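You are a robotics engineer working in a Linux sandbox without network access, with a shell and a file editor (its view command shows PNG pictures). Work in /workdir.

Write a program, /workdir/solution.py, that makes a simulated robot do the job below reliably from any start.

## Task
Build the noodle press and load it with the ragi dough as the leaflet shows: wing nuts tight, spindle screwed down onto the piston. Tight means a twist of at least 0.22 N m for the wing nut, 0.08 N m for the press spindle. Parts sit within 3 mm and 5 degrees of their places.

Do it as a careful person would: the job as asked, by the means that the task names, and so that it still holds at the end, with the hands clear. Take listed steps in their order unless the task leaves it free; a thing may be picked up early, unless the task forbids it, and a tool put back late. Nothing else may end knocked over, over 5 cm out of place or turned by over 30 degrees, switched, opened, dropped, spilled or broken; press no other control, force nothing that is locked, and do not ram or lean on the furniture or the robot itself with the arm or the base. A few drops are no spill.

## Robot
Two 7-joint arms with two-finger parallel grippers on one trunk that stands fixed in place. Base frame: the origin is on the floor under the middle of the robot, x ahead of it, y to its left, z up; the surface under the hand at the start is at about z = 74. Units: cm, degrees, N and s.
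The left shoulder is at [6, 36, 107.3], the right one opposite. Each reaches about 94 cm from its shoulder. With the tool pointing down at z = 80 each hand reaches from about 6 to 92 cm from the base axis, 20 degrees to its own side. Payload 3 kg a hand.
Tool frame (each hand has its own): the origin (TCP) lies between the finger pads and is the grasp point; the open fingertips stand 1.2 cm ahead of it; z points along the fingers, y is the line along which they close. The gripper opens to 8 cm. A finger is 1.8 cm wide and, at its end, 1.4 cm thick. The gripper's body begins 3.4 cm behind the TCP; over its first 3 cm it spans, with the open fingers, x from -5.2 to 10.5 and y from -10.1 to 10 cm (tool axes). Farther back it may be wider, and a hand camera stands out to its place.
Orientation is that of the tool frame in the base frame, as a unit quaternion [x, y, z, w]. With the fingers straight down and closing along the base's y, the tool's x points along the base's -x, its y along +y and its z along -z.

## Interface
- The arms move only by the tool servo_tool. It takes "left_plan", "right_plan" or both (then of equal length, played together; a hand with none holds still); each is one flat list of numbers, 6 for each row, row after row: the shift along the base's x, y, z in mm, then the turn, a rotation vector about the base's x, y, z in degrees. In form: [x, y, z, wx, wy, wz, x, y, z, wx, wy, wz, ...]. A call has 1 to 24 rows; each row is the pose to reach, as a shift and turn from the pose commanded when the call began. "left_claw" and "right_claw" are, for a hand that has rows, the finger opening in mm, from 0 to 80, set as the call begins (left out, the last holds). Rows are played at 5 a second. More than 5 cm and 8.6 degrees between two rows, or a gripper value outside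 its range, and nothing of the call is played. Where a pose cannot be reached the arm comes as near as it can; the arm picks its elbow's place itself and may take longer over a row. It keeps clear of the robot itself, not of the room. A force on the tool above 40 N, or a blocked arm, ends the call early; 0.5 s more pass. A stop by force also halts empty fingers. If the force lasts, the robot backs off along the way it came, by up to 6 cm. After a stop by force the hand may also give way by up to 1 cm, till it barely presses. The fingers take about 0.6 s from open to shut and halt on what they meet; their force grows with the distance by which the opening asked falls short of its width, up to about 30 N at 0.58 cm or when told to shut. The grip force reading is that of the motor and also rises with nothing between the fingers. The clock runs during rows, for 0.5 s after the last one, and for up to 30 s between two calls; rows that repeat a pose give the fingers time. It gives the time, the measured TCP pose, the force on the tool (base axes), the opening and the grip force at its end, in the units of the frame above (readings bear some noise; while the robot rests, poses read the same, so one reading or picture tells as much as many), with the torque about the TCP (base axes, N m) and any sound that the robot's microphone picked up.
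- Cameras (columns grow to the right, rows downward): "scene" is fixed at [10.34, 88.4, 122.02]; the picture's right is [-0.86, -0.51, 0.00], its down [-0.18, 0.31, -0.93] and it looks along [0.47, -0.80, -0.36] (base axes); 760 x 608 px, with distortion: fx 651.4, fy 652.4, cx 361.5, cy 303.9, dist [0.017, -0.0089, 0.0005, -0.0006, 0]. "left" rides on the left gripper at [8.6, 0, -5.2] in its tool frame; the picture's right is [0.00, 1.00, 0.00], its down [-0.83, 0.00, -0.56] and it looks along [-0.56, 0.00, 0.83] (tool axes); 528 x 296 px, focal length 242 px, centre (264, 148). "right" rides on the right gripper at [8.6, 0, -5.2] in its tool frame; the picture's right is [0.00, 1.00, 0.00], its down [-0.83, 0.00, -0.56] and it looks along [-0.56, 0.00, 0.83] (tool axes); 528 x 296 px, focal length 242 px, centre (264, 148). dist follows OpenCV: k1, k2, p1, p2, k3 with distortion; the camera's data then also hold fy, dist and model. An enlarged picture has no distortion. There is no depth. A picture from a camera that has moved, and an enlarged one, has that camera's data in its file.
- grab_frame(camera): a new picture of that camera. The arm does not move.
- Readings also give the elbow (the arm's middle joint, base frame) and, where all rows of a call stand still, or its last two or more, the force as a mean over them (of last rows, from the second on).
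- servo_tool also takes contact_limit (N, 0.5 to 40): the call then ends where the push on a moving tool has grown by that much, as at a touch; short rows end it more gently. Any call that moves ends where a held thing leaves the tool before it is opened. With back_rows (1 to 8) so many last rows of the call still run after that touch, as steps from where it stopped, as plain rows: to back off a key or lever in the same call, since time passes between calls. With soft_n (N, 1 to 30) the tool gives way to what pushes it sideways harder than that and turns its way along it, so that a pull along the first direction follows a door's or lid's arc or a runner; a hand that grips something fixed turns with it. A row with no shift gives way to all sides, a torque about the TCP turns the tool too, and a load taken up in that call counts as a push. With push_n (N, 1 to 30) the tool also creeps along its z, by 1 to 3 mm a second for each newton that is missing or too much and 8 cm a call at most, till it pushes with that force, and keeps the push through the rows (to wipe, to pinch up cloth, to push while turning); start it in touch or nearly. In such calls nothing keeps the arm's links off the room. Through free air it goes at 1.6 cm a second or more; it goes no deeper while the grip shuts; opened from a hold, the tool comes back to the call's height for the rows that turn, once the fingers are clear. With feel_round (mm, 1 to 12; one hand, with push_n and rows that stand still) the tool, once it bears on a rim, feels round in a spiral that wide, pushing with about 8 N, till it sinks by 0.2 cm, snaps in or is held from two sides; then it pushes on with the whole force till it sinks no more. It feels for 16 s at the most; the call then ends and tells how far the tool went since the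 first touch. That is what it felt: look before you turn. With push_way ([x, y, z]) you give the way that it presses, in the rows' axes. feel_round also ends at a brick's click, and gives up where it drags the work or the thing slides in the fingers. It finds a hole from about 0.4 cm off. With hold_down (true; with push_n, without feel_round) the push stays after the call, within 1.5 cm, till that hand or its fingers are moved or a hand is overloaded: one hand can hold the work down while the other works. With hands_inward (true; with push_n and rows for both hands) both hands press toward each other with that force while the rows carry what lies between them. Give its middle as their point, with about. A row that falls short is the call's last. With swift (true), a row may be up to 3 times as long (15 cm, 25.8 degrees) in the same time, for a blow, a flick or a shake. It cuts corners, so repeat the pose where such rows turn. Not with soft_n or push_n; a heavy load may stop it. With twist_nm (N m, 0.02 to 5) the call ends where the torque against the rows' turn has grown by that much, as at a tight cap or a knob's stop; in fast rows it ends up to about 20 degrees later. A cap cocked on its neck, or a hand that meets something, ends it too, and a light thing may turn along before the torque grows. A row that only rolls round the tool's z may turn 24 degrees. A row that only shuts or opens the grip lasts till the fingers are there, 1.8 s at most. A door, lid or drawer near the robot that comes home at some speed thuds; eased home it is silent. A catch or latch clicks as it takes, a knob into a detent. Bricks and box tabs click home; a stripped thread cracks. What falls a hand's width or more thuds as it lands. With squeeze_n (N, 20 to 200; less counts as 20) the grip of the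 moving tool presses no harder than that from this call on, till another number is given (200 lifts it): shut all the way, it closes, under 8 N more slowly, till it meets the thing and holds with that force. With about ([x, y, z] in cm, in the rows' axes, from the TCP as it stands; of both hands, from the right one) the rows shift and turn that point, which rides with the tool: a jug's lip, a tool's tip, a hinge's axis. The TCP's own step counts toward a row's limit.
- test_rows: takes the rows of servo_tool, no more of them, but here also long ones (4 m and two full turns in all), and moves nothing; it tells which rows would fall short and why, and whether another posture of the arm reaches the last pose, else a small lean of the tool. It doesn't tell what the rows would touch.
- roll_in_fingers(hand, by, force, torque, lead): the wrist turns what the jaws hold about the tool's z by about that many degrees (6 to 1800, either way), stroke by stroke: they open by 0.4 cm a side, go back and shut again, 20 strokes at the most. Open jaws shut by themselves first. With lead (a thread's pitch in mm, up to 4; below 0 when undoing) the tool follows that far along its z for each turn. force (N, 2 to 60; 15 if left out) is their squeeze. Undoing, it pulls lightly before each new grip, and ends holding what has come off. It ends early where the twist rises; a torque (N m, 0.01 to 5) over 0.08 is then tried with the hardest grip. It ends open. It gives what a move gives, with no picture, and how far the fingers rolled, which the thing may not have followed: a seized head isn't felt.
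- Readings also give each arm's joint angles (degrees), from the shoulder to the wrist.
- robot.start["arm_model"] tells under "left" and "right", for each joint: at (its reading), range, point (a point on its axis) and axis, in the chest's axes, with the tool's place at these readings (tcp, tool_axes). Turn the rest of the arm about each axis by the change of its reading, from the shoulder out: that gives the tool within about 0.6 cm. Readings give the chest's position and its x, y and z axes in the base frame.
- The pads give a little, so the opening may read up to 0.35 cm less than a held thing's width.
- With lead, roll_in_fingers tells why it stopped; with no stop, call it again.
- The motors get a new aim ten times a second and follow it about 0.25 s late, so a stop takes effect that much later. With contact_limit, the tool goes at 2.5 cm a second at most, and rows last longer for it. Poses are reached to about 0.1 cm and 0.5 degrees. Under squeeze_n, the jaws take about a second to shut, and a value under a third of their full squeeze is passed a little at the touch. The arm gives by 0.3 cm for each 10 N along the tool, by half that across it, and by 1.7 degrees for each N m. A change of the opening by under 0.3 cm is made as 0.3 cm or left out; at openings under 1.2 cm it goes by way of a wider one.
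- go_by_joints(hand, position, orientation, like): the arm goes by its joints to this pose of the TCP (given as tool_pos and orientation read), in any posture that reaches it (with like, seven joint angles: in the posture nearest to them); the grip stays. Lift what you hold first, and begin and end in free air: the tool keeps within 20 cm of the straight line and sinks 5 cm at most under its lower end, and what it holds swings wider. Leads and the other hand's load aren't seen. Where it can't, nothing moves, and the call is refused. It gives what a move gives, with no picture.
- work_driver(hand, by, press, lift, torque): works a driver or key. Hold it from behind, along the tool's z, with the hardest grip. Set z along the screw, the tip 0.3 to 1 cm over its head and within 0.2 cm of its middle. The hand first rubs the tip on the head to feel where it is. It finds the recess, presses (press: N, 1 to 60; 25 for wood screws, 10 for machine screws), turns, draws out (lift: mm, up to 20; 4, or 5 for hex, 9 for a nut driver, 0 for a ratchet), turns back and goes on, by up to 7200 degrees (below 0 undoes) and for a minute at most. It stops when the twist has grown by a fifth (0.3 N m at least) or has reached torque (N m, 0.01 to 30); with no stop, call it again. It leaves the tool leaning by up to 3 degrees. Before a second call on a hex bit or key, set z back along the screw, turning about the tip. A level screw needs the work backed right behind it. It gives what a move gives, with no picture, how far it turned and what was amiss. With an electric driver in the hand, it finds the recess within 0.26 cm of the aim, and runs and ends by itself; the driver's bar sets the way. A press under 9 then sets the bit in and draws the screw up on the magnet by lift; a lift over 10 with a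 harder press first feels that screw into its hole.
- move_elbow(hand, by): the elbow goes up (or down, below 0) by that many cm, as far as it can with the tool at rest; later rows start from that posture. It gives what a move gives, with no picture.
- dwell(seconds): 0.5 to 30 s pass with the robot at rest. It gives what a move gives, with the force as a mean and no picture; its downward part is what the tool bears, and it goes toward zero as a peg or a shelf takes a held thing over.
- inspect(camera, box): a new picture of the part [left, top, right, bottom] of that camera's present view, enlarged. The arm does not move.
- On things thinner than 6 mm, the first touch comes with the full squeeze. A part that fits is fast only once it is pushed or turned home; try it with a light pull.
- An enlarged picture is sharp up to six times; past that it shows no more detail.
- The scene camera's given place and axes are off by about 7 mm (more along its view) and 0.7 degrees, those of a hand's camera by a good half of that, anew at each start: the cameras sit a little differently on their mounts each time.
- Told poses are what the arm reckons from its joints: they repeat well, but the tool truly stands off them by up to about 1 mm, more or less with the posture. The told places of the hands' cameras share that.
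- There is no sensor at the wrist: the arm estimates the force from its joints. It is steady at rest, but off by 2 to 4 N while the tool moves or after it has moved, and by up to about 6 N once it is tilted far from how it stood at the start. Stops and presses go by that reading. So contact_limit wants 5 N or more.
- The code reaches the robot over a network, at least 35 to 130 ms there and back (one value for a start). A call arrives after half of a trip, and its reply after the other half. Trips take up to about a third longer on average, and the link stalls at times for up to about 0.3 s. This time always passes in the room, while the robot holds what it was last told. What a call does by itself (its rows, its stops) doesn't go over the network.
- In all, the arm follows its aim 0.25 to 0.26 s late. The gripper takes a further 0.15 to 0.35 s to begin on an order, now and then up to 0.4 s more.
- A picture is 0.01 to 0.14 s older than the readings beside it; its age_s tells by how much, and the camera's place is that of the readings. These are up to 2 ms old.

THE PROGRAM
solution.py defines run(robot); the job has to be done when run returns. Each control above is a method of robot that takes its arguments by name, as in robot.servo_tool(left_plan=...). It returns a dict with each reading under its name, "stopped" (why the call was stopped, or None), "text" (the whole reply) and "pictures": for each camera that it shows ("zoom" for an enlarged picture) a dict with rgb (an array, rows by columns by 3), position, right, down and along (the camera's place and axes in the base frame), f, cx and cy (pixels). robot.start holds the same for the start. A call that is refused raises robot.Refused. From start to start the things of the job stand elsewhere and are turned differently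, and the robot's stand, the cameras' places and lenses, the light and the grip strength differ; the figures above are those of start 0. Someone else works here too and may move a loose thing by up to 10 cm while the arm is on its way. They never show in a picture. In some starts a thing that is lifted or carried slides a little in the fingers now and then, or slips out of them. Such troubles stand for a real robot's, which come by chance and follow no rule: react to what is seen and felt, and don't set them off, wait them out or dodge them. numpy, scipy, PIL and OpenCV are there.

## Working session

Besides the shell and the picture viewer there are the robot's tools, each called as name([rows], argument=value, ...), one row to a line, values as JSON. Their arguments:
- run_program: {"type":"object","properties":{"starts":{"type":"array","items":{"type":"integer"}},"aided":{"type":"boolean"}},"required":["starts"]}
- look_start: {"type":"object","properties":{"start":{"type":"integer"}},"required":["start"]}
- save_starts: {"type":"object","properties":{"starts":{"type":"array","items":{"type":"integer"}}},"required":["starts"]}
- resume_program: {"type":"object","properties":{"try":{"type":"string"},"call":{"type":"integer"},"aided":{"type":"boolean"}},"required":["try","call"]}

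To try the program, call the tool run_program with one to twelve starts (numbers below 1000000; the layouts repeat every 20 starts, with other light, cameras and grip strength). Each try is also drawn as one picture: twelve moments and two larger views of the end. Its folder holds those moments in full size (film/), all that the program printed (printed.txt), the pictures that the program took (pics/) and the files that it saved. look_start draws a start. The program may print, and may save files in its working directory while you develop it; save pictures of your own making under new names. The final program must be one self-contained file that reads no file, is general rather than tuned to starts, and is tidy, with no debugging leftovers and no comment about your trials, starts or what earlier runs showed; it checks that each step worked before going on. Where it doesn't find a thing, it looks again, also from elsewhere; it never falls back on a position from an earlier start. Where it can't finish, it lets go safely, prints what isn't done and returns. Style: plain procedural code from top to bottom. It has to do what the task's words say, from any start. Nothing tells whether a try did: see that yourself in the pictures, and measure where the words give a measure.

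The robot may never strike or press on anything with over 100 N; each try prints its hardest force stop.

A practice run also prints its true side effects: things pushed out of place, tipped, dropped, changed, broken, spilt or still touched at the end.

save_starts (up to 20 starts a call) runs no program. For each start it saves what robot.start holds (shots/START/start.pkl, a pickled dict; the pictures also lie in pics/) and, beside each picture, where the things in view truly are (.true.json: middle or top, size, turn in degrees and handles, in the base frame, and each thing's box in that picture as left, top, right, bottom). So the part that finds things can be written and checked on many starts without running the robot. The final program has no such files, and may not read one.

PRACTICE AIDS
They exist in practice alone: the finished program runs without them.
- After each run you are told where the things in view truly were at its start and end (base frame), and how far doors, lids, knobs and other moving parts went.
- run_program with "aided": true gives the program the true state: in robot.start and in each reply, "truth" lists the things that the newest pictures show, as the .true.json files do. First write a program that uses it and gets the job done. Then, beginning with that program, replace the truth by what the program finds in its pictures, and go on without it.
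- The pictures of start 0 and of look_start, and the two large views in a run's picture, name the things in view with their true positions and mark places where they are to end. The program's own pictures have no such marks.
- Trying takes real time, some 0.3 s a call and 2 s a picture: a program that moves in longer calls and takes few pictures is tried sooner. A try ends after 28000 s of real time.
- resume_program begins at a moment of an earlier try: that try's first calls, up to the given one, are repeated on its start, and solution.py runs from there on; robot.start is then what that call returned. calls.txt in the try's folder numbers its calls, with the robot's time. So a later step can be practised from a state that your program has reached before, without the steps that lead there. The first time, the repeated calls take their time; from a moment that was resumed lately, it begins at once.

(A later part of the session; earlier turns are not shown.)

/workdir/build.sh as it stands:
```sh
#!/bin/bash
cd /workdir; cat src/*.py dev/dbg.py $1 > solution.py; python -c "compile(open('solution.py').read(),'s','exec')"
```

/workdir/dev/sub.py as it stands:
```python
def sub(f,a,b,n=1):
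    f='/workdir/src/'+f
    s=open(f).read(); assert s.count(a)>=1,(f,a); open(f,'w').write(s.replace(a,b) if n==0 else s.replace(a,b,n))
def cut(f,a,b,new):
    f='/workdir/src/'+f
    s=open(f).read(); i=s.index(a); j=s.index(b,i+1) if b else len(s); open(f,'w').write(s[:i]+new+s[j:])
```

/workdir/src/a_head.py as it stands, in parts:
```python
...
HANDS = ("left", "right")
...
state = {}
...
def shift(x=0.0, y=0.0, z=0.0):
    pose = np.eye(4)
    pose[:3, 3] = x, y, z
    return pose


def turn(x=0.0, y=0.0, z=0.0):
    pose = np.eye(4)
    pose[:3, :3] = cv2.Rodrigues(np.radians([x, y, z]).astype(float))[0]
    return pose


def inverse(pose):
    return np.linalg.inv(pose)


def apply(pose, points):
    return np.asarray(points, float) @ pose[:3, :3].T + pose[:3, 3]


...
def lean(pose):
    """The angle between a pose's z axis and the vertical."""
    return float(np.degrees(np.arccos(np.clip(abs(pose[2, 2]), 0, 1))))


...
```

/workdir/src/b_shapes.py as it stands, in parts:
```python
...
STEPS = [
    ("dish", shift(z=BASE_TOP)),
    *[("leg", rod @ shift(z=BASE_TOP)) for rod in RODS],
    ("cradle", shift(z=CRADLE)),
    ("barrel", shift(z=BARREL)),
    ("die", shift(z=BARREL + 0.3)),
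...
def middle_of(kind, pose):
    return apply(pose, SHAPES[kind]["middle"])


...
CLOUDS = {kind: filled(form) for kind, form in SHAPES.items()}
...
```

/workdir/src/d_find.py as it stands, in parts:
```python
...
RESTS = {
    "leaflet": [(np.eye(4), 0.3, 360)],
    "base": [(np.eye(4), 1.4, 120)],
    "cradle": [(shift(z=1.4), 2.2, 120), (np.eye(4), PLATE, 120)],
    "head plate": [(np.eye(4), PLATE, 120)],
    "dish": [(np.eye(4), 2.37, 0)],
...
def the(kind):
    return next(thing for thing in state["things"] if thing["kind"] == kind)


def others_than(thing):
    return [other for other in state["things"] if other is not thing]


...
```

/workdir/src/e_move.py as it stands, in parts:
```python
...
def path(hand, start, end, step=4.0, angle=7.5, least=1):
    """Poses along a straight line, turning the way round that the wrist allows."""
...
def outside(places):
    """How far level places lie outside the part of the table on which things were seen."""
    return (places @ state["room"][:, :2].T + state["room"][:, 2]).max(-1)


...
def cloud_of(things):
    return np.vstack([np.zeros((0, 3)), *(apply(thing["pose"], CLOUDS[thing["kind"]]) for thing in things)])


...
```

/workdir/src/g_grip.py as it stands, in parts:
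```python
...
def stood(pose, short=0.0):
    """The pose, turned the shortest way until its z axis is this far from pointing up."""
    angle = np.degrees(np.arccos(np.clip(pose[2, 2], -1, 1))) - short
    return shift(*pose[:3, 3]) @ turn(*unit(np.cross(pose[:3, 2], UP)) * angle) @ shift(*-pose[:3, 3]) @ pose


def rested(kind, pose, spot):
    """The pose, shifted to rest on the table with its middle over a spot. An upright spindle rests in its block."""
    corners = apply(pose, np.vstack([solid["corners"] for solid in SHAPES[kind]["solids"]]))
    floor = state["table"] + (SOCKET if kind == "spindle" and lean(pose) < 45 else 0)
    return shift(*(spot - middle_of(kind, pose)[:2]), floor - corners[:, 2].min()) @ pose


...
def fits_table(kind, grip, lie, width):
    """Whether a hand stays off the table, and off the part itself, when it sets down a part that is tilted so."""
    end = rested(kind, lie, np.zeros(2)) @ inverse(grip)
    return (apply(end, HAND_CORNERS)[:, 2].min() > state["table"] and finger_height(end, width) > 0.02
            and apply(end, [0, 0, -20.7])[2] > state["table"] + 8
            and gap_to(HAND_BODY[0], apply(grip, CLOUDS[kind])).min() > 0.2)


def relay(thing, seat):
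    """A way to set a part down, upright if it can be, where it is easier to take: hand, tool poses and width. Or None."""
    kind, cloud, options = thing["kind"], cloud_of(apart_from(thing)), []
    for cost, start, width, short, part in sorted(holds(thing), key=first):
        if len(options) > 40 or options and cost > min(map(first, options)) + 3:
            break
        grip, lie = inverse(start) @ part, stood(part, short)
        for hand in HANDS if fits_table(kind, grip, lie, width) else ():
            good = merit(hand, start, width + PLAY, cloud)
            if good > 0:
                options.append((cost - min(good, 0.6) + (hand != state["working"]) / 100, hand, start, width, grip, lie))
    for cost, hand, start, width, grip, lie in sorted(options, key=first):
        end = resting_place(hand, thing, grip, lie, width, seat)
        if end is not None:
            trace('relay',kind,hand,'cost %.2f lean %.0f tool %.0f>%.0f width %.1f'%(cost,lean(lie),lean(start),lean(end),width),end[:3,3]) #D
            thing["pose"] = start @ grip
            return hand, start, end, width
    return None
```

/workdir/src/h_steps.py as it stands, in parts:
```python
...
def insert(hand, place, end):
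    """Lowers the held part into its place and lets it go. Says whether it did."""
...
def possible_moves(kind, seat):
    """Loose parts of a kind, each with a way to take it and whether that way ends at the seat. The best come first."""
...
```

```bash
            set_fingers(hand, opening + more)
        squeezes = [command("dwell", seconds=0.5)[hand + "_finger_force"] for _ in range(4)]
        trace('pinch',opening,gap(hand),squeezes) #D
        if np.mean(squeezes) > 0.6:
            break


def pick(hand, thing, start, width):
    """Takes a part with the tool at this pose and lifts it. Says whether it did."""
    grip = inverse(start) @ thing["pose"]
    travel(hand, shift(z=7) @ start, opening=width + PLAY)
    if not sight(hand, thing, 0.9):
        return False
    move(hand, shift(z=2.5) @ thing["pose"] @ inverse(grip), step=2, contact_limit=12)
    if not sight(hand, thing, 0.3):
        return False
    lower(hand, thing["pose"] @ inverse(grip), 0.5, (8, 12))
    if differs(tool(hand), thing["pose"] @ inverse(grip), 0.3, 3):
        trace('short',desc(grip@inverse(thing["pose"])@tool(hand)),state['reading'][hand+'_joint angles']) #D
        state["beyond"].append((hand, start))
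        return False
    state.update(held=thing, grip=inverse(tool(hand)) @ thing["pose"], width=width)
    if thing["kind"] == "dough":
        pinch(hand, width)
    else:
        set_fingers(hand, 0)
    show(hand,'gripped') #D
    if not still_held(hand):
        return False
    move(hand, shift(z=3) @ aim(hand), step=1.5)
    return still_held(hand)


def carry(hand, target):
    """Takes the held part to where the tool is at the target. Says whether it is still in the fingers."""
    for _ in range(3):
        stopped = travel(hand, target, load=apply(state["grip"], CLOUDS[state["held"]["kind"]]))
        if stopped:
            set_fingers(hand, None)
        if not still_held(hand):
            return False
        if not stopped:
            break
    return True


def lined_up(seat, end):
    """The tool pose, turned much as the end pose is, that has the held part at a seat."""
    kind, grip = state["held"]["kind"], state["grip"]
    if kind in SYMMETRY:
        poses = alike(kind, seat)
    else:
        poses = [shift(*seat[:3, 3] - (end @ grip)[:3, 3]) @ aligned(end @ grip, seat[:3, 2])]
    return min((pose @ inverse(grip) for pose in poses), key=lambda pose: np.linalg.norm(rotation_vector(inverse(end) @ pose)))


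def lower(hand, target, step, limits):
    """Lowers the tool to a pose, trying again more firmly after a stop. Says whether it came within 0.3 cm."""
    for limit in limits:
        if not move(hand, target, step=step, contact_limit=limit):
            break
    return tool(hand)[2, 3] < target[2, 3] + 0.3


def wiggle(hand, goal):
    """Bears lightly on what stopped the held part and feels round the goal's axis for the way down."""
    level = tool(hand)[2, 3]
    centre = shift(z=level - 0.25 - goal[2, 3]) @ goal
    for radius in (0.06, 0.12, 0.2):
        play(hand, [shift(*point) @ centre for point in circle(radius)[::2]] + [centre])
        show(hand,'wiggle %.2f %.2f'%(radius,tool(hand)[2,3]-level)) #D
        if tool(hand)[2, 3] < level - 0.17:
            break


def thread_down(hand, bottom, entry):
    """Lowers the held part through an opening that it meets with the tool at this height. Says whether it went in."""
    inside = raised(bottom, entry - 1.6 - state["table"])
    for attempt in range(3):
        if attempt:
            show(hand,'stuck %.2f'%(tool(hand)[2,3]-entry)) #D
            wiggle(hand, bottom)
        if lower(hand, inside, 0.2, (8, 11)) and lower(hand, bottom, 0.6, (10, 14)):
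            show(hand,'down %.2f'%(tool(hand)[2,3]-bottom[2,3])) #D
            return True
    return False


def into_block(hand, end):
    """Stands the held spindle in its block, with the tool turned much as the end pose is. Says whether it did."""
    block, planned = the("block"), end @ state["grip"]
    depth = 2 * SHAPES["block"]["middle"][2] - SOCKET
    for _ in range(3):
        if not carry(hand, shift(z=depth + 1.5) @ lined_up(planned, end)):
            return False
        picture = close_up(hand, "block", block["pose"])
        block["pose"], _ = fit([picture], SHAPES["block"], block["pose"], [0.4, 0.4, 0.03, 0.03, 0.03, 0.03], 0.5,
                               blockers=[(SHAPES["spindle"], tool(hand) @ state["grip"])])
        trace('block',desc(block['pose']),_); overlay(picture,[(SHAPES['block'],block['pose'])],'block') #D
        planned = shift(*(block["pose"] - planned)[:2, 3]) @ planned
        goal = lined_up(planned, end)
        move(hand, shift(z=depth + 0.4) @ goal)
        if thread_down(hand, shift(z=0.1) @ goal, goal[2, 3] + depth):
            return True
    return False


def onto_table(hand, end):
    """Lowers the held part till it stands on the table, much as the end pose has it. Says whether it did."""
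    planned = end @ state["grip"]
    if not carry(hand, shift(z=3) @ end):
        return False
    goal = lined_up(planned, end)
    move(hand, shift(z=0.6) @ goal, step=1.5, contact_limit=10)
    if state["held"]["kind"] == "dough":
        return lower(hand, goal, 0.3, (6,))
    for limit in (6, 9):
        move(hand, shift(z=-0.7) @ goal, step=0.15, contact_limit=limit)
        if tool(hand)[2, 3] < goal[2, 3] + 0.15:
            break
    show(hand,'put %.2f'%(tool(hand)[2,3]-goal[2,3])) #D
    return True


def set_down(hand, end):
    """Sets the held part down, much as the end pose has it, and lets it go. Says whether it did."""
    thing = state["held"]
    kind, upright = thing["kind"], lean(end @ state["grip"]) < 45
    if not (into_block if kind == "spindle" and upright else onto_table)(hand, end):
        return False
    pose = tool(hand) @ state["grip"]
    pose = stood(pose) if upright else pose
    thing["pose"] = rested(kind, pose, middle_of(kind, pose)[:2])
    let_go(hand, state["width"] + PLAY, 4)
    return True


def put_back(hand):
    """Frees a hand of the part that it still holds."""
    for _ in range(6):
        if state["held"]:
            lie = tool(hand) @ state["grip"]
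            end = resting_place(hand, state["held"], state["grip"], stood(lie, 0 if lean(lie) < 45 else 90), state["width"])
            if end is not None and confirmed(hand, end):
                set_down(hand, end)


# ---------------------------------------------------------------- putting parts into the press

def standing():
    """The shapes and poses of the press as far as it is built, as they hide what is behind them."""
    return [(BARREL_WALL if thing["kind"] == "barrel" else SHAPES[thing["kind"]], thing["pose"])
            for thing in state["things"] if "place" in thing]


def note_press(pose):
    """Takes the base, and all that is built on it, to stand at this pose."""
    level = shift(*pose[:2, 3], the("base")["pose"][2, 3]) @ turn(z=heading(pose[:3, 0]))
    for thing in state["things"]:
        if "place" in thing:
            thing["pose"] = level @ thing["place"]


def sight_press(hand, point):
    """Fits the base anew from where the hand is, most closely round a point. Gives its pose, or None if it has moved."""
    known, load = the("base")["pose"], (SHAPES[state["held"]["kind"]], tool(hand) @ state["grip"])
    pictures = [photograph(hand), photograph(hand, point, 8)]
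    pose, share = fit(pictures, SHAPES["base"], known, [0.15, 0.15, 0.04, 0.03, 0.03, 0.5], 0.25,
                      blockers=[load, *standing()[1:]])
    trace('press',desc(inverse(known)@pose),'%.2f'%share) #D
    overlay(pictures[1],[(SHAPES['base'],pose),load],'press',standing()[1:]) #D
    if share < 0.4:
        return None
    note_press(pose)
    return pose


def look_for_press():
    """Finds the base again after it may have been moved."""
    known = the("base")["pose"]
    pictures = list(views_of(known[:3, 3] + [0, 0, 6], 44, ((0, 30), (45, 35), (-45, 35))))
    starts = [sight_base(picture, slid([picture], DISC, known, 12), 1.5, 60)[0] for picture in pictures]
    pose, share = max((fit(pictures, SHAPES["base"], start, [1, 1, 1, 0.1, 0.1, 3], 0.4, blockers=standing()[1:0])
                       for start in [known, *starts]), key=share_of)
    trace('look_for_press',desc(inverse(known)@pose),'%.2f'%share) #D
    note_press(pose)


def line_up(hand, place, end):
    """Brings the held part just over its place. Gives the tool pose that seats it, or None."""
    base, rise = the("base")["pose"], ENTRY[state["held"]["kind"]] - place[2, 3]
    if not carry(hand, shift(z=rise + 1.5) @ lined_up(base @ place, end)):
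        return None
    base = sight_press(hand, apply(base @ place, [0, 0, rise]))
    if base is None:
        return None
    goal = lined_up(base @ place, end)
    move(hand, shift(z=rise + 0.4) @ goal)
    trace('err',(tool(hand)-goal)[:3,3]-[0,0,rise],rotation_vector(tool(hand)@inverse(goal))) #D
    return goal


def insert(hand, place, end):
    """Lowers the held part into its place and lets it go. Says whether it did."""
    kind = state["held"]["kind"]
    for _ in range(3):
        goal = line_up(hand, place, end)
        if goal is None:
            return False
        if thread_down(hand, raised(shift(z=0.05) @ goal, LOWEST.get(kind, 0)), goal[2, 3] + ENTRY[kind] - place[2, 3]):
            let_go(hand, state["width"] + 1, state["table"] + ROD_TOP + 5 - tool(hand)[2, 3])
            return True
    return False


# ---------------------------------------------------------------- screwing parts in

# For threaded parts: the pitch, the twist to reach in N m, and how wide and how high the fingers
# go to get past the handle.
THREADS = {"wing nut": (0.125, 0.45, 5.4, 0.0), "spindle": (0.5, 0.3, 3.8, 2.2)}


def twist(hand):
    return state["reading"][hand + "_wrist_torque"][2]


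def roll(hand, angle, sink, step, **options):
    """Turns the tool clockwise about its own axis while it sinks. Gives why it was stopped, or None."""
    start, count = aim(hand), int(np.ceil(abs(angle) / step))
    poses = [shift(z=-sink * t) @ start @ turn(z=angle * t) for t in np.arange(1, count + 1) / count]
    return play(hand, poses, **options)


def start_thread(hand, place):
    """Turns the held part onto its thread until it holds against a light pull. Says whether it did."""
    kind = state["held"]["kind"]
    grip = grips(kind)[0][0]
    place = place @ turn(z=120 - wrist_turn(hand, the("base")["pose"] @ place @ grip))
    for _ in range(4):
        goal = line_up(hand, place, the("base")["pose"] @ place @ grip)
        if goal is None:
            return False
        entry = shift(z=ENTRY[kind] - place[2, 3]) @ goal
        lower(hand, shift(z=-0.4) @ entry, 0.1, (6, 8))
        show(hand,'touch %.2f'%(tool(hand)[2,3]-entry[2,3])) #D
        move(hand, shift(z=tool(hand)[2, 3] - 0.06 - goal[2, 3]) @ goal)
        for _ in range(2):
            roll(hand, 120, THREADS[kind][0] / 3, 8, twist_nm=0.6)
            show(hand,'turned %.2f'%(tool(hand)[2,3]-entry[2,3])) #D
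        turned, level = aim(hand), tool(hand)[2, 3]
        move(hand, shift(z=level + 0.4 - turned[2, 3]) @ turned, step=0.1)
        show(hand,'pull %.2f'%(tool(hand)[2,3]-level)) #D
        if tool(hand)[2, 3] < level + 0.27 and force(hand)[2] < -3:
            move(hand, turned)
            return True
    return False


def grip_anew(hand, kind, axis):
    """Lets go, turns back by half a turn and grips again. Gives the twist that the open hand reads."""
    opening, lift = THREADS[kind][2:]
    set_fingers(hand, opening)
    play(hand, [pointing_down((*axis, aim(hand)[2, 3] + lift), heading(aim(hand)[:3, 1]) - 90)])
    roll(hand, -180, 0, 22.5)
    play(hand, [shift(z=-lift) @ aim(hand)] * 2)
    idle = twist(hand)
    set_fingers(hand, 0)
    return idle


def tighten(hand, wanted):
    """Turns on in small steps until the twist reads this much three times over. Says whether it did."""
    for _ in range(40):
        readings = [command("dwell", seconds=0.5)[hand + "_wrist_torque"][2] for _ in range(3)]
        trace('tighten',readings,'wanted %.2f yaw %.0f'%(wanted,wrist_turn(hand,aim(hand)))) #D
        if min(readings) > wanted:
            return True
        if wrist_turn(hand, aim(hand)) < -120:
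            break
        roll(hand, 2.5, 0, 4)
    return False


def screw_in(hand, place):
    """Screws the held part down until it is tight and lets it go. Says whether it did."""
    kind = state["held"]["kind"]
    pitch, wanted, opening, _ = THREADS[kind]
    if not start_thread(hand, place):
        return False
    lowest = (the("base")["pose"] @ place @ grips(kind)[0][0])[2, 3] - 0.1
    axis, idle, tight = tool(hand)[:2, 3], 0.0, False
    for _ in range(int(3 * (ENTRY[kind] - place[2, 3]) / pitch) + 4):
        if wrist_turn(hand, aim(hand)) < -60:
            idle = grip_anew(hand, kind, axis)
        before, angle, left = tool(hand)[:2, 3], wrist_turn(hand, aim(hand)) + 90, aim(hand)[2, 3] - lowest
        stopped = roll(hand, angle, min(pitch * angle / 360, left), 15 if left > 2 * pitch else 9, twist_nm=wanted + 0.1)
        show(hand,'stroke left %.2f/%.2f j7 %.0f'%(aim(hand)[2,3]-lowest,tool(hand)[2,3]-lowest,state['reading'][hand+'_joint angles'][6])) #D
        axis = (before + tool(hand)[:2, 3]) / 2
        tight = bool(stopped) and tighten(hand, idle + wanted)
        if tight:
            break
    let_go(hand, opening, 5)
    return tight


# ---------------------------------------------------------------- the job

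def seated(hand, kind, place):
    """Whether a part of this kind is seen to sit in its place."""
    seat = the("base")["pose"] @ place
    around = [(POSTS, the("base")["pose"]), *(item for item in standing()[1:] if item[0] is BARREL_WALL or kind not in FILLING)]
    for picture in chain([close_up(hand, kind, seat)], views_of(middle_of(kind, seat), 26, ((0, 3), (50, 25), (-50, 25)))):
        if kind in THREADS:
            seat = max((best_shift([picture], SHAPES[kind], seat @ turn(z=yaw), np.zeros((1, 3)), 0.15)
                        for yaw in range(0, 180, 3)), key=share_of)[0]
        pose, share = fit([picture], SHAPES[kind], seat, [0.15, 0.15, 0.1, 1, 1, 3], 0.35, blockers=around)
        trace('seated',kind,desc(inverse(seat)@pose),'%.2f'%share); overlay(picture,[(SHAPES[kind],pose)],'seated '+kind,around) #D
        if share > 0.6 and not differs(pose, seat, 0.45, 5):
            return True
    return False


def possible_moves(kind, seat):
    """Loose parts of a kind, each with a way to take it and whether that way ends at the seat. The best come first."""
    loose = [thing for thing in state["things"] if thing["kind"] == kind and "place" not in thing]
    loose.sort(key=lambda thing: -distance(thing["pose"], seat))
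    for thing in loose:
        if thing["pose"][2, 2] > 0.985:
            yield thing, route(thing, seat), True
    for thing in loose:
        yield thing, relay(thing, seat), False


def next_move(kind, seat):
    """The best of the possible moves that the arm can really make, or None."""
    for _ in range(20):
        best = next((item for item in possible_moves(kind, seat) if item[1]), None)
        if best is None or confirmed(*best[1][:3]):
            return best
    return None


def install(kind, place):
    """Gets one part of this kind into its place in the press. Says whether it did."""
    for _ in range(12):
        seat = the("base")["pose"] @ place
        best = next_move(kind, seat)
        if best is None:
            return False
        thing, (hand, start, end, width), direct = best
        picked = pick(hand, thing, start, width)
        if picked and not direct and set_down(hand, end):
            continue
        if picked and direct:
            done = screw_in(hand, place) if kind in THREADS else insert(hand, place, end)
            fell_in = not state["held"] and kind not in THREADS and distance(thing["pose"], seat) < 3
            if (done or fell_in) and seated(hand, kind, place):
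                thing.update(pose=the("base")["pose"] @ place, place=place)
                return True
            if done:
                thing["pose"] = seat
        if state["held"]:
            put_back(hand)
            if state["held"]:
                return False
            look_for_press()
        if not look_for(thing):
            return False
    return False


def withdraw():
    """Sets down what is still held and takes both hands clear."""
    if state["held"]:
        put_back(state["working"])
    if state["held"]:
        lower(state["working"], shift(z=-ROD_TOP) @ aim(state["working"]), 0.6, (6,))
        let_go(state["working"], state["width"] + PLAY, 5)
    for hand in HANDS:
        park(hand)


def run(robot):
    state.update(robot=robot, reading=robot.start, lens=robot.start["pictures"], table=74.0, things=[], aim={}, beyond=[],
                 working=None, held=None, mount={hand: np.eye(4) for hand in HANDS})
    left = list(STEPS)
    try:
        if get_to_know():
            save('known') #D
            while left and install(*left[0]):
                left.pop(0)
                save('s%02d'%(16-len(left))); trace('=====',17-len(left),left[0][0] if left else 'end') #D
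    except robot.Refused as refusal:
        print("The robot refused a call:", refusal)
    withdraw()
    print("Not done: " + ", ".join(kind for kind, _ in left) if left else "The press is built and loaded.")
E
sed -i 's/blockers=standing()\[1:0\])/)/; s/0\.1, 0\.1, 3\], 0\.4, )/0.1, 0.1, 3], 0.4)/' src/h_steps.py
python - <<'E'
s=open('/workdir/dev/dbg.py').read()
a=s.index('_look_for=look_for'); b=s.index('_command3')
s=s[:a]+'''_look_for=look_for
def look_for(thing):
    near=thing['pose'][:3,3].copy()
    r=_look_for(thing)
    trace('LOOKED',thing['kind'],r,'near',near,'est',apply(thing['pose'],SHAPES[thing['kind']]['middle']),'%.0f'%lean(thing['pose']),[(t['centre'],t.get('tilt')) for t in state.get('truth',[]) if NAMES.get(t.get('name'))==thing['kind']])
    return r

'''+s[b:]
open('/workdir/dev/dbg.py','w').write(s)
E
: > dev/x0.py; ./build.sh dev/x0.py; python -m pyflakes solution.py 2>&1 | head; grep -n "set_up\|obstacles(" src/*.py
```

```text
python3.13: No module named pyflakes
```

```bash
cd /workdir && wc -l src/*.py solution.py && grep -n "def " src/h_steps.py | tr '\n' ' ' | cut -c1-1500; grep -n "0.1, 0.1, 3" src/h_steps.py; tail -5 src/f_survey.py
cat > dev/names.py <<'E'
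import ast,sys,builtins,symtable
src=open(sys.argv[1]).read(); top=symtable.symtable(src,'s','exec')
g={s.get_name() for s in top.get_symbols() if s.is_assigned() or s.is_imported() or s.is_namespace()}
used=set()
def walk(t):
    for s in t.get_symbols():
        if s.is_referenced() and (s.is_global() or t is top):
            used.add(s.get_name())
            if s.get_name() not in g and not hasattr(builtins,s.get_name()): print('undefined',s.get_name(),'in',t.get_name())
    for c in t.get_children(): walk(c)
walk(top); print('unused',sorted(g-used))
E
python dev/names.py solution.py
```

```text
    83 src/a_head.py
   203 src/b_shapes.py
   217 src/c_fit.py
   219 src/d_find.py
   277 src/e_move.py
    92 src/f_survey.py
   166 src/g_grip.py
   518 src/h_steps.py
  1842 solution.py
  3617 total
3:def close_up(hand, kind, pose): 7:def views_of(point, away, angles): 18:def spot(thing, pictures, limits): 31:def look_round(thing, place): 38:def look_for(thing): 59:def sight(hand, thing, reach): 78:def let_go(hand, opening, rise): 84:def sight_held(hand): 107:def still_held(hand): 119:def pinch(hand, width): 130:def pick(hand, thing, start, width): 156:def carry(hand, target): 169:def lined_up(seat, end): 179:def lower(hand, target, step, limits): 187:def wiggle(hand, goal): 198:def thread_down(hand, bottom, entry): 211:def into_block(hand, end): 230:def onto_table(hand, end): 247:def set_down(hand, end): 260:def put_back(hand): 272:def standing(): 278:def note_press(pose): 286:def sight_press(hand, point): 300:def look_for_press(): 311:def line_up(hand, place, end): 325:def insert(hand, place, end): 345:def twist(hand): 349:def roll(hand, angle, sink, step, **options): 356:def start_thread(hand, place): 381:def grip_anew(hand, kind, axis): 393:def tighten(hand, wanted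): 406:def screw_in(hand, place): 430:def seated(hand, kind, place): 445:def possible_moves(kind, seat): 456:def next_move(kind, seat): 465:def install(kind, place): 494:def withdraw(): 505:def run(robot): 
305:    pose, share = max((fit(pictures, SHAPES["base"], start, [1, 1, 1, 0.1, 0.1, 3], 0.4)
            return True
    print("Not found:", ", ".join(filter(missing, RESTS)))
    return False


unused ['WING', '_log', 'filled', 'restore', 'run', 'sys', 'time']
```

```bash
cd /workdir && cat > dev/t14.py <<'E'
exec(open('dev/lib.py').read())
import copy
quiet=[]
def trace(*a): quiet.append(' '.join(map(str,a)))
def load(p):
    state.update(pickle.load(open(p,'rb')))
    if isinstance(state['room'],tuple):
        k=pickle.load(open(p.rsplit('/',1)[0]+'/known.pkl','rb'))
        state['room']=ConvexHull([t['pose'][:2,3] for t in k['things']]).equations
    state['beyond']=[]
def chain_of(kind,seat,only=None):
    for n in range(4):
        best=next((it for it in possible_moves(kind,seat) if it[1]),None)
        if best is None: return None
        th,(hand,start,end,width),direct=best
        if direct: return n
        grip=inverse(start)@th['pose']; pose=end@grip
        pose=stood(pose) if lean(pose)<45 else pose
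        th['pose']=rested(kind,pose,middle_of(kind,pose)[:2])
    return None
if __name__=='__main__':
    rng=np.random.default_rng(int(sys.argv[1]))
    load('runs/031_start1/s14.pkl'); t=time.time(); print(chain_of('wing nut',the('base')['pose']@STEPS[15][1]),time.time()-t,quiet); 
    for trial in range(int(sys.argv[2])):
        quiet.clear()
        run_=rng.choice(['031_start2','031_start1','031_start2','028_start7'])
        i=int(rng.choice([3,5,7,8,11,11,15,15,16]))
        if i==16: run_='031_start2'
        load(f'runs/{run_}/s{i-1:02d}.pkl'); kind,place=STEPS[i]
        th=[t for t in state['things'] if t['kind']==kind and 'place' not in t][0]
        base=the('base')['pose']
        while True:
            p=base[:2,3]+rng.uniform(-25,25,2)
            pose=shift(*p,74)@turn(z=rng.uniform(0,360))@RESTS[kind][0 if kind=='wing nut' else -1][0]
            if outside(p)<3 and cKDTree(cloud_of(others_than(th))).query(apply(pose,CLOUDS[kind]))[0].min()>0.25 and np.linalg.norm(p-base[:2,3])>9: break
        th['pose']=pose; t=time.time()
        n=chain_of(kind,base@place)
        print(run_[-6:],kind,p.round(0),'r %.1f'%np.linalg.norm(p-base[:2,3]),'near %.1f'%cKDTree(cloud_of(others_than(th))).query(apply(pose,CLOUDS[kind]))[0].min(),'->',n,'%.1fs'%(time.time()-t),'|'.join(q.split('[')[0][6+len(kind):] for q in quiet))
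E
timeout 550 python dev/t14.py 0 30
```

```text
1 0.9367899894714355 ['relay wing nut right cost -0.30 lean 26 tool 13>52 width 4.1 [38.93   5.291 76.093]']
start7 sleeve [81. -9.] r 29.5 near 9.1 -> 1 1.0s  right cost -0.07 lean 0 tool 23>67 width 1.8 
start2 leg [64.  4.] r 19.9 near 1.3 -> 1 1.7s  right cost 0.07 lean 0 tool 13>77 width 2.3 
start2 sleeve [34. 28.] r 20.6 near 7.4 -> 1 1.1s  left cost -0.57 lean 0 tool 13>77 width 1.8 
start1 sleeve [53. -9.] r 19.1 near 4.0 -> 1 1.2s  right cost -0.57 lean 0 tool 13>77 width 1.8 
start7 sleeve [60. 35.] r 20.3 near 5.9 -> 1 1.2s  left cost -0.57 lean 0 tool 13>77 width 1.8 
start2 sleeve [32. 36.] r 26.6 near 9.9 -> 1 1.0s  right cost -0.56 lean 0 tool 13>77 width 1.8 
start1 dough [41.  7.] r 17.7 near 6.8 -> 1 1.2s  right cost -0.45 lean 10 tool 23>57 width 3.8 
start2 dough [61.  5.] r 17.3 near 5.0 -> 1 1.3s  right cost -0.44 lean 10 tool 23>57 width 3.8 
start2 piston [33. 26.] r 20.8 near 1.1 -> 2 1.9s  left cost 2.69 lean 90 tool 13>31 width 3.9 | left cost -0.41 lean 10 tool 46>34 width 1.6 
start1 piston [64. 34.] r 25.5 near 0.5 -> 2 1.5s  left cost 2.69 lean 90 tool 13>31 width 3.9 | left cost -0.45 lean 10 tool 23>57 width 1.6 
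start2 sleeve [67. 15.] r 14.9 near 0.6 -> None 1.1s 
start2 wing nut [35. 43.] r 29.4 near 3.8 -> 2 1.3s  left cost 1.92 lean 90 tool 0>0 width 2.2 | right cost -0.44 lean 10 tool 23>57 width 4.1 
start1 wing nut [57. -4.] r 13.4 near 3.3 -> 1 0.8s  right cost -0.44 lean 10 tool 23>57 width 4.1 
start2 spindle [74. -3.] r 31.5 near 2.1 -> None 0.2s 
start2 sleeve [65. 20.] r 12.9 near 0.3 -> None 1.0s 
start1 leg [55. 33.] r 23.6 near 1.2 -> 2 1.9s  left cost 2.64 lean 90 tool 13>13 width 5.8 | right cost -0.57 lean 0 tool 13>77 width 2.3 
start7 dough [53. 35.] r 23.3 near 11.1 -> 1 0.9s  left cost -0.45 lean 10 tool 23>57 width 3.8 
start2 barrel [48. 40.] r 21.0 near 0.3 -> 1 1.0s  left cost -0.55 lean 0 tool 23>73 width 5.5 
start2 wing nut [48. 36.] r 17.0 near 2.3 -> 2 1.8s  left cost 2.55 lean 90 tool 0>0 width 2.9 | right cost -0.44 lean 10 tool 23>57 width 4.1 
start2 piston [31. 27.] r 22.4 near 2.5 -> 2 1.8s  right cost 1.44 lean 90 tool 13>22 width 1.6 | left cost -0.45 lean 10 tool 23>57 width 1.6 
start7 wing nut [44. 10.] r 22.8 near 8.2 -> 1 0.8s  left cost -0.45 lean 10 tool 23>57 width 4.1 
start1 sleeve [49. -6.] r 18.3 near 1.8 -> 1 1.5s  right cost -0.31 lean 0 tool 46>44 width 1.8 
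start1 wing nut [40. 18.] r 19.9 near 9.0 -> 1 0.8s  right cost -0.44 lean 10 tool 23>57 width 4.1 
start7 barrel [60. 36.] r 21.2 near 3.0 -> 1 0.7s  left cost -0.55 lean 0 tool 23>73 width 5.5 
start2 sleeve [37. 21.] r 15.3 near 1.8 -> 1 1.4s  right cost -0.08 lean 0 tool 23>67 width 1.8 
start1 leg [72. 33.] r 27.5 near 0.4 -> 1 1.1s  left cost -0.56 lean 0 tool 13>77 width 2.3 
start7 dough [50. 24.] r 17.8 near 2.2 -> 1 1.0s  left cost -0.45 lean 10 tool 23>57 width 3.8 
start2 sleeve [52. 32.] r 12.2 near 0.3 -> 1 1.4s  left cost -0.46 lean 0 tool 13>77 width 1.8 
start2 piston [30. 31.] r 24.6 near 5.8 -> 2 1.7s  right cost 1.41 lean 90 tool 0>35 width 1.6 | left cost -0.41 lean 10 tool 46>34 width 1.6 
start1 piston [77.  8.] r 18.7 near 2.5 -> None 0.3s 
```

```bash
cd /workdir && python - <<'E'
import sys; sys.path.insert(0,'/workdir/dev')
from sub import *
sub('g_grip.py','''        for hand in HANDS if fits_table(kind, grip, lie, width) else ():
''','''        cost += max(0.0, lean(lie @ inverse(grip)) - 55) / 100
        for hand in HANDS if fits_table(kind, grip, lie, width) else ():
''')
E
sed 's/rng.choice(\[3,5,7,8,11,11,15,15,16\])/rng.choice([16,16,11])/' dev/t14.py > /tmp/t14b.py; timeout 550 python /tmp/t14b.py 1 24 | cut -c1-170
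```

```text
1 0.9780964851379395 ['relay wing nut right cost -0.30 lean 26 tool 13>52 width 4.1 [38.93   5.291 76.093]']
start2 spindle [40. 32.] r 17.3 near 4.7 -> 1 0.4s  left cost -0.44 lean 0 tool 23>65 width 1.4 
start2 spindle [59. 34.] r 15.1 near 0.5 -> None 0.4s 
start7 sleeve [43. 17.] r 23.1 near 2.3 -> 1 1.0s  left cost -0.51 lean 0 tool 46>44 width 1.8 
start2 spindle [40. 37.] r 20.8 near 6.8 -> 1 0.4s  left cost -0.50 lean 0 tool 46>42 width 1.4 
start2 spindle [41.  6.] r 17.9 near 0.7 -> 1 0.6s  left cost -0.52 lean 0 tool 37>51 width 1.4 
start7 sleeve [53. 29.] r 18.5 near 5.7 -> 1 1.3s  left cost -0.51 lean 0 tool 46>44 width 1.8 
start7 sleeve [50. 11.] r 16.9 near 0.4 -> 2 2.4s  left cost 1.90 lean 90 tool 0>0 width 6.2 | left cost -0.43 lean 0 tool 23>67 width 1.8 
start2 spindle [48.  0.] r 20.1 near 7.4 -> 1 0.5s  left cost -0.52 lean 0 tool 37>51 width 1.4 
start2 spindle [62.  1.] r 21.0 near 1.8 -> 2 0.8s  right cost 1.43 lean 90 tool 13>15 width 1.4 | left cost -0.52 lean 0 tool 37>53 width 1.4 
start2 spindle [52. -1.] r 21.1 near 8.4 -> 1 0.5s  left cost -0.42 lean 0 tool 46>42 width 1.4 
start2 spindle [34. 20.] r 18.4 near 4.0 -> 1 0.5s  left cost -0.52 lean 0 tool 37>51 width 1.4 
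start2 spindle [37. 14.] r 16.5 near 1.0 -> 1 0.6s  left cost -0.02 lean 0 tool 23>65 width 1.4 
start2 sleeve [47. 43.] r 24.4 near 4.2 -> 1 1.2s  left cost -0.51 lean 0 tool 46>44 width 1.8 
start7 sleeve [79.  9.] r 14.7 near 4.8 -> 2 1.8s  left cost 2.72 lean 90 tool 0>0 width 6.5 | left cost -0.43 lean 0 tool 23>67 width 1.8 
start2 spindle [46. 33.] r 14.7 near 1.3 -> 2 0.8s  left cost 1.60 lean 90 tool 46>44 width 1.4 | left cost -0.52 lean 0 tool 37>53 width 1.4 
start2 spindle [39. 23.] r 14.2 near 1.5 -> 1 0.5s  left cost -0.36 lean 0 tool 13>75 width 1.4 
start2 sleeve [40. -1.] r 24.6 near 4.9 -> 1 1.0s  left cost -0.51 lean 0 tool 46>44 width 1.8 
start2 spindle [56.  3.] r 17.4 near 6.4 -> 1 0.6s  left cost -0.13 lean 0 tool 13>75 width 1.4 
start2 spindle [53.  2.] r 17.8 near 4.8 -> 1 0.4s  left cost -0.52 lean 0 tool 37>51 width 1.4 
start2 spindle [34. -3.] r 29.2 near 0.7 -> 1 0.3s  left cost -0.44 lean 0 tool 23>65 width 1.4 
start2 spindle [42. -0.] r 22.7 near 6.2 -> 1 0.3s  left cost -0.52 lean 0 tool 37>51 width 1.4 
start2 spindle [58. -3.] r 23.9 near 5.8 -> 1 0.5s  left cost -0.36 lean 0 tool 13>75 width 1.4 
start2 sleeve [35. 14.] r 18.1 near 0.7 -> 2 2.1s  left cost 1.40 lean 90 tool 0>0 width 1.8 | left cost -0.51 lean 0 tool 46>44 width 1.8 
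start2 spindle [38. 16.] r 14.8 near 1.5 -> 1 0.8s  left cost -0.50 lean 0 tool 46>42 width 1.4 
```

```bash
cd /workdir && ./build.sh dev/x0.py && cat > dev/sum.sh <<'E'
#!/bin/bash
# usage: sum.sh RUN
for d in /workdir/runs/$1_start*; do echo "-- $(basename $d): $(grep -c . $d/trace.txt) lines; $(grep '=====' $d/trace.txt | tail -1)"
grep -h "MOVED\|LOOKED\|left the tool\|\] short\|stuck\|heard\|DROP\|look_for_press\|row's line" $d/trace.txt | sed 's/; the commanded.*//; s/stopped in //' | cut -c1-${2:-170} | head -${3:-12}; done
E
chmod +x dev/sum.sh
```

```text
(no output)
```

run_program(starts=[0,3,5,6,8,9], aided=true)

```text
start 0: the program ran to its end; ended at 628 s after 467 calls; force stops 0; side effects: none; picture: runs/032_start0/film.png
truly, at the start (base frame, cm): press base middle [61.5, 4.6, 82.0], turned -84.0 degrees; steel noodle dish middle [54.7, 21.5, 75.2], turned -91.0 degrees; barrel cradle middle [71.0, 23.2, 75.8], turned -90.0 degrees; head plate middle [83.1, 43.0, 75.0], turned -24.0 degrees; press barrel middle [46.3, -35.6, 77.0], turned 74.0 degrees; noodle die middle [57.8, -36.4, 74.6], turned 49.0 degrees; ragi dough middle [50.9, -19.5, 75.9], turned -99.0 degrees; brass piston middle [60.9, -17.4, 75.6], turned -152.0 degrees; black press leg middle [77.7, -21.4, 76.7], turned 113.0 degrees; steel press sleeve middle [75.3, 12.4, 77.1], turned 64.0 degrees; black press leg middle [42.7, -24.5, 76.7], turned 101.0 degrees; steel press sleeve middle [47.0, -2.2, 77.1], turned 84.0 degrees; black press leg middle [78.0, -39.8, 76.7], turned 31.0 degrees; steel press sleeve middle [61.2, -25.5, 77.1], turned 66.0 degrees; wing nut middle [76.9, -28.2, 74.9], turned 93.0 degrees; wing nut middle [47.0, 3.8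, 74.9], turned -50.0 degrees
truly, at the end (base frame, cm): press base middle [61.5, 4.6, 82.0], turned -84.0 degrees; steel noodle dish middle [61.5, 4.5, 77.0], turned -141.0 degrees; barrel cradle middle [60.9, 3.0, 81.7], turned 156.0 degrees; head plate middle [63.3, 4.7, 89.3], turned -84.0 degrees; press barrel middle [61.6, 4.5, 83.9], turned 142.0 degrees; brass piston middle [61.6, 4.6, 86.1], turned -157.0 degrees; black press leg middle [58.8, -1.7, 78.5], turned 136.0 degrees; steel press sleeve middle [57.5, 10.1, 85.2], turned 41.0 degrees; black press leg middle [57.5, 10.0, 78.5], turned 141.0 degrees; steel press sleeve middle [58.8, -1.7, 85.2], turned 84.0 degrees; black press leg middle [68.2, 5.3, 78.5], turned 64.0 degrees; steel press sleeve middle [68.2, 5.3, 85.2], turned 92.0 degrees; wing nut middle [76.9, -28.2, 74.9], turned 93.0 degrees; wing nut middle [47.0, 3.8, 74.9], turned -50.0 degrees; wing nut middle [69.8, -12.9, 74.9], turned 20.0 degrees; press spindle middle [58.0, 34.4, 79.0], turned -40.0 degrees
Not done: wing nut, wing nut, wing nut, spindle

start 3: the program ran to its end; ended at 1405 s after 936 calls; force stops 0; side effects: none; picture: runs/032_start3/film.png
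truly, at the start (base frame, cm): press base middle [46.2, 8.8, 82.0], turned -89.0 degrees; steel noodle dish middle [39.6, 24.8, 75.2], turned 8.0 degrees; barrel cradle middle [56.0, 31.5, 75.8], turned -80.0 degrees; head plate middle [68.0, 50.1, 75.0], turned 26.0 degrees; press barrel middle [34.8, -20.7, 77.0], turned -18.0 degrees; noodle die middle [43.3, -8.6, 74.6], turned -71.0 degrees; ragi dough middle [33.5, -10.0, 75.9], turned -90.0 degrees; brass piston middle [68.0, -25.6, 75.6], turned -158.0 degrees; black press leg middle [61.3, -6.8, 76.7], turned -98.0 degrees; steel press sleeve middle [27.3, 1.5, 77.1], turned -88.0 degrees; black press leg middle [68.0, -12.7, 76.7], turned 173.0 degrees; steel press sleeve middle [42.3, -27.8, 77.1], turned 29.0 degrees; black press leg middle [31.6, 1.9, 76.7], turned -22.0 degrees; steel press sleeve middle [55.6, -7.6, 77.1], turned -71.0 degrees; wing nut middle [63.8, 4.0, 74.9], turned -67.0 degrees; wing nut middle [33.4, -2.6, 74.9], turned -10.0 degrees
truly, at the end (base frame, cm): press base middle [46.2, 8.9, 82.0], turned -88.0 degrees; steel noodle dish middle [46.2, 8.9, 77.0], turned 37.0 degrees; barrel cradle middle [47.8, 9.0, 81.7], turned -88.0 degrees; head plate middle [45.3, 10.4, 89.3], turned 32.0 degrees; press barrel middle [46.1, 9.0, 83.9], turned 14.0 degrees; brass piston middle [46.2, 8.9, 86.1], turned -123.0 degrees; black press leg middle [42.6, 14.7, 78.5], turned -85.0 degrees; steel press sleeve middle [43.0, 2.9, 85.2], turned -70.0 degrees; black press leg middle [53.1, 9.1, 78.5], turned -170.0 degrees; steel press sleeve middle [53.0, 9.2, 85.2], turned 62.0 degrees; black press leg middle [43.0, 2.9, 78.5], turned -3.0 degrees; steel press sleeve middle [42.6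, 14.7, 85.2], turned -57.0 degrees; wing nut middle [42.6, 14.7, 90.2], turned -6.0 degrees; wing nut middle [43.0, 2.9, 90.2], turned 153.0 degrees; wing nut middle [53.0, 9.2, 90.2], turned -10.0 degrees; press spindle middle [46.2, 9.0, 92.1], turned 41.0 degrees
The press is built and loaded.

start 5: the program ran to its end; ended at 1523 s after 1011 calls; force stops 0; side effects: none; picture: runs/032_start5/film.png
truly, at the start (base frame, cm): press base middle [47.2, 9.7, 82.0], turned -91.0 degrees; steel noodle dish middle [30.8, 12.7, 75.2], turned -167.0 degrees; barrel cradle middle [52.6, 30.0, 75.8], turned -79.0 degrees; head plate middle [57.3, 52.4, 75.0], turned 55.0 degrees; press barrel middle [53.6, -28.6, 77.0], turned 9.0 degrees; noodle die middle [32.3, -0.3, 74.6], turned -22.0 degrees; ragi dough middle [38.6, -15.2, 75.9], turned -63.0 degrees; brass piston middle [44.0, -28.0, 75.6], turned 72.0 degrees; black press leg middle [57.0, -17.2, 76.7], turned 172.0 degrees; steel press sleeve middle [61.0, 10.0, 77.1], turned 44.0 degrees; black press leg middle [64.6, -24.9, 76.7], turned 165.0 degrees; steel press sleeve middle [60.5, -3.9, 77.1], turned 126.0 degrees; black press leg middle [58.1, -12.3, 76.7], turned -70.0 degrees; steel press sleeve middle [53.8, -4.9, 77.1], turned 145.0 degrees; wing nut middle [30.1, -27.6, 74.9], turned 66.0 degrees; wing nut middle [60.9, 15.6, 74.9], turned -113.0 degrees
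truly, at the end (base frame, cm): press base middle [47.2, 9.7, 82.0], turned -91.0 degrees; steel noodle dish middle [47.2, 9.8, 77.0], turned -142.0 degrees; barrel cradle middle [48.9, 9.7, 81.7], turned -91.0 degrees; head plate middle [46.3, 11.2, 89.3], turned 29.0 degrees; press barrel middle [47.2, 9.8, 83.9], turned 53.0 degrees; brass piston middle [47.2, 9.8, 86.1], turned 114.0 degrees; black press leg middle [43.8, 15.6, 78.5], turned -180.0 degrees; steel press sleeve middle [43.7, 3.9, 85.2], turned 44.0 degrees; black press leg middle [54.0, 9.7, 78.5], turned -161.0 degrees; steel press sleeve middle [54.0, 9.6, 85.2], turned 147.0 degrees; black press leg middle [43.7, 3.9, 78.5], turned -58.0 degrees; steel press sleeve middle [43.9, 15.7, 85.2], turned 149.0 degrees; wing nut middle [54.0, 9.6, 90.1], turned 164.0 degrees; wing nut middle [43.7, 3.9, 90.1], turned 145.0 degrees; wing nut middle [43.9, 15.7, 90.2], turned 170.0 degrees; press spindle middle [47.1, 9.7, 92.1], turned 44.0 degrees
The press is built and loaded.

start 6: the program ran to its end; ended at 956 s after 650 calls; force stops 0; side effects: none; picture: runs/032_start6/film.png
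truly, at the start (base frame, cm): press base middle [46.5, 19.6, 82.0], turned -90.0 degrees; steel noodle dish middle [35.2, 35.7, 75.2], turned -86.0 degrees; barrel cradle middle [52.3, 43.6, 75.8], turned -82.0 degrees; head plate middle [49.9, 64.7, 75.0], turned 69.0 degrees; press barrel middle [46.3, 1.1, 77.0], turned 98.0 degrees; noodle die middle [57.8, -2.9, 74.6], turned -134.0 degrees; ragi dough middle [32.5, 3.0, 75.9], turned -96.0 degrees; brass piston middle [73.7, -1.4, 75.6], turned 6.0 degrees; black press leg middle [47.5, -8.4, 76.7], turned 54.0 degrees; steel press sleeve middle [51.6, 32.9, 77.1], turned 8.0 degrees; black press leg middle [64.2, 9.2, 76.7], turned 175.0 degrees; steel press sleeve middle [30.9, -14.9, 77.1], turned 100.0 degrees; black press leg middle [29.4, -7.8, 76.7], turned -158.0 degrees; steel press sleeve middle [63.5, 4.3, 77.1], turned -37.0 degrees; wing nut middle [50.9, -21.8, 74.9], turned 174.0 degrees; wing nut middle [39.9, -9.3, 74.9], turned -133.0 degrees
truly, at the end (base frame, cm): press base middle [46.5, 19.5, 82.0], turned -90.0 degrees; steel noodle dish middle [46.4, 19.5, 77.0], turned -101.0 degrees; barrel cradle middle [48.2, 19.6, 81.7], turned -90.0 degrees; head plate middle [45.6, 21.0, 89.5], turned 30.0 degrees; press barrel middle [46.4, 19.6, 83.9], turned 111.0 degrees; brass piston middle [46.5, 19.5, 86.1], turned -27.0 degrees; black press leg middle [43.1, 25.4, 78.5], turned 91.0 degrees; steel press sleeve middle [43.1, 13.7, 85.2], turned 70.0 degrees; black press leg middle [43.1, 13.7, 78.5], turned 98.0 degrees; steel press sleeve middle [43.1, 25.4, 85.2], turned -22.0 degrees; wing nut middle [50.9, -21.8, 74.9], turned 174.0 degrees; wing nut middle [39.9, -9.3,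 74.9], turned -133.0 degrees; wing nut middle [32.5, 13.0, 74.9], turned 105.0 degrees; spindle block middle [32.7, 48.4, 76.0], turned -68.0 degrees
Not done: wing nut, wing nut, wing nut, spindle

start 8: the program ran to its end; ended at 1795 s after 1181 calls; force stops 0; side effects: none; picture: runs/032_start8/film.png
truly, at the start (base frame, cm): press base middle [67.3, 14.2, 82.0], turned 179.0 degrees; steel noodle dish middle [47.9, 31.2, 75.2], turned 93.0 degrees; barrel cradle middle [69.0, 38.0, 75.8], turned -78.0 degrees; head plate middle [55.0, 61.5, 75.0], turned 12.0 degrees; press barrel middle [80.2, -24.1, 77.0], turned 164.0 degrees; noodle die middle [74.4, -6.0, 74.6], turned -141.0 degrees; ragi dough middle [48.5, -5.0, 75.9], turned -90.0 degrees; brass piston middle [43.8, 6.0, 75.6], turned -26.0 degrees; black press leg middle [50.8, -24.1, 76.7], turned -115.0 degrees; steel press sleeve middle [51.7, 15.3, 77.1], turned 112.0 degrees; black press leg middle [83.2, -11.1, 76.7], turned 99.0 degrees; steel press sleeve middle [64.7, -17.5, 77.1], turned 64.0 degrees; black press leg middle [49.0, -15.0, 76.7], turned -119.0 degrees; steel press sleeve middle [63.1, -3.0, 77.1], turned -50.0 degrees; wing nut middle [60.8, -11.1, 74.9], turned 17.0 degrees; wing nut middle [46.2, 13.7, 74.9], turned -60.0 degrees
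truly, at the end (base frame, cm): press base middle [67.2, 14.2, 82.0], turned 179.0 degrees; steel noodle dish middle [67.1, 14.2, 77.0], turned 66.0 degrees; barrel cradle middle [68.7, 15.0, 81.7], turned -62.0 degrees; head plate middle [68.7, 15.0, 89.3], turned -61.0 degrees; press barrel middle [67.2, 14.2, 83.9], turned -152.0 degrees; brass piston middle [67.2, 14.2, 86.1], turned -32.0 degrees; black press leg middle [73.2, 17.5, 78.5], turned -83.0 degrees; steel press sleeve middle [67.0, 7.4, 85.2], turned 127.0 degrees; black press leg middle [67.0, 7.4, 78.5], turned 112.0 degrees; steel press sleeve middle [61.4, 17.8, 85.2], turned 82.0 degrees; black press leg middle [61.4, 17.8, 78.5], turned -88.0 degrees; steel press sleeve middle [73.2, 17.5, 85.2], turned -9.0 degrees; wing nut middle [61.4, 17.8, 90.1], turned -102.0 degrees; wing nut middle [67.0, 7.4, 90.1], turned 166.0 degrees; wing nut middle [73.2, 17.5, 90.2], turned 164.0 degrees; press spindle middle [67.2, 14.2, 92.1], turned 56.0 degrees
The press is built and loaded.

start 9: the program ran to its end; ended at 1481 s after 997 calls; force stops 0; side effects: none; picture: runs/032_start9/film.png
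truly, at the start (base frame, cm): press base middle [46.1, 7.4, 82.0], turned -100.0 degrees; steel noodle dish middle [32.5, 26.5, 75.2], turned 148.0 degrees; barrel cradle middle [52.2, 27.0, 75.8], turned -86.0 degrees; head plate middle [52.5, 56.3, 75.0], turned 72.0 degrees; press barrel middle [44.7, -8.8, 77.0], turned -169.0 degrees; noodle die middle [39.0, -23.9, 74.6], turned 137.0 degrees; ragi dough middle [33.4, -8.8, 75.9], turned -91.0 degrees; brass piston middle [31.2, -19.0, 75.6], turned 73.0 degrees; black press leg middle [56.3, -13.3, 76.7], turned -149.0 degrees; steel press sleeve middle [64.5, 20.2, 77.1], turned -117.0 degrees; black press leg middle [52.8, -31.1, 76.7], turned 127.0 degrees; steel press sleeve middle [48.7, -36.2, 77.1], turned -6.0 degrees; black press leg middle [63.9, -5.0, 76.7], turned -107.0 degrees; steel press sleeve middle [59.1, 5.0, 77.1], turned -21.0 degrees; wing nut middle [29.5, -30.1, 74.9], turned -91.0 degrees; wing nut middle [48.9, -21.9, 74.9], turned -72.0 degrees
truly, at the end (base frame, cm): press base middle [46.1, 7.4, 82.0], turned -101.0 degrees; steel noodle dish middle [46.1, 7.4, 77.0], turned 118.0 degrees; barrel cradle middle [47.7, 7.1, 81.7], turned -101.0 degrees; head plate middle [45.5, 9.0, 89.3], turned 19.0 degrees; press barrel middle [46.1, 7.4, 83.9], turned -167.0 degrees; brass piston middle [46.2, 7.5, 86.1], turned 91.0 degrees; black press leg middle [43.8, 13.8, 78.5], turned -121.0 degrees; steel press sleeve middle [43.9, 13.8, 85.2], turned -126.0 degrees; black press leg middle [52.8, 6.1, 78.5], turned 162.0 degrees; steel press sleeve middle [52.7, 6.1, 85.2], turned 27.0 degrees; black press leg middle [41.6, 2.2, 78.5], turned -89.0 degrees; steel press sleeve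 middle [41.6, 2.2, 85.2], turned -18.0 degrees; wing nut middle [52.8, 6.1, 90.2], turned 162.0 degrees; wing nut middle [43.8, 13.8, 90.2], turned 104.0 degrees; wing nut middle [41.6, 2.2, 90.1], turned -30.0 degrees; press spindle middle [46.0, 7.4, 92.1], turned 39.0 degrees
The press is built and loaded.
```

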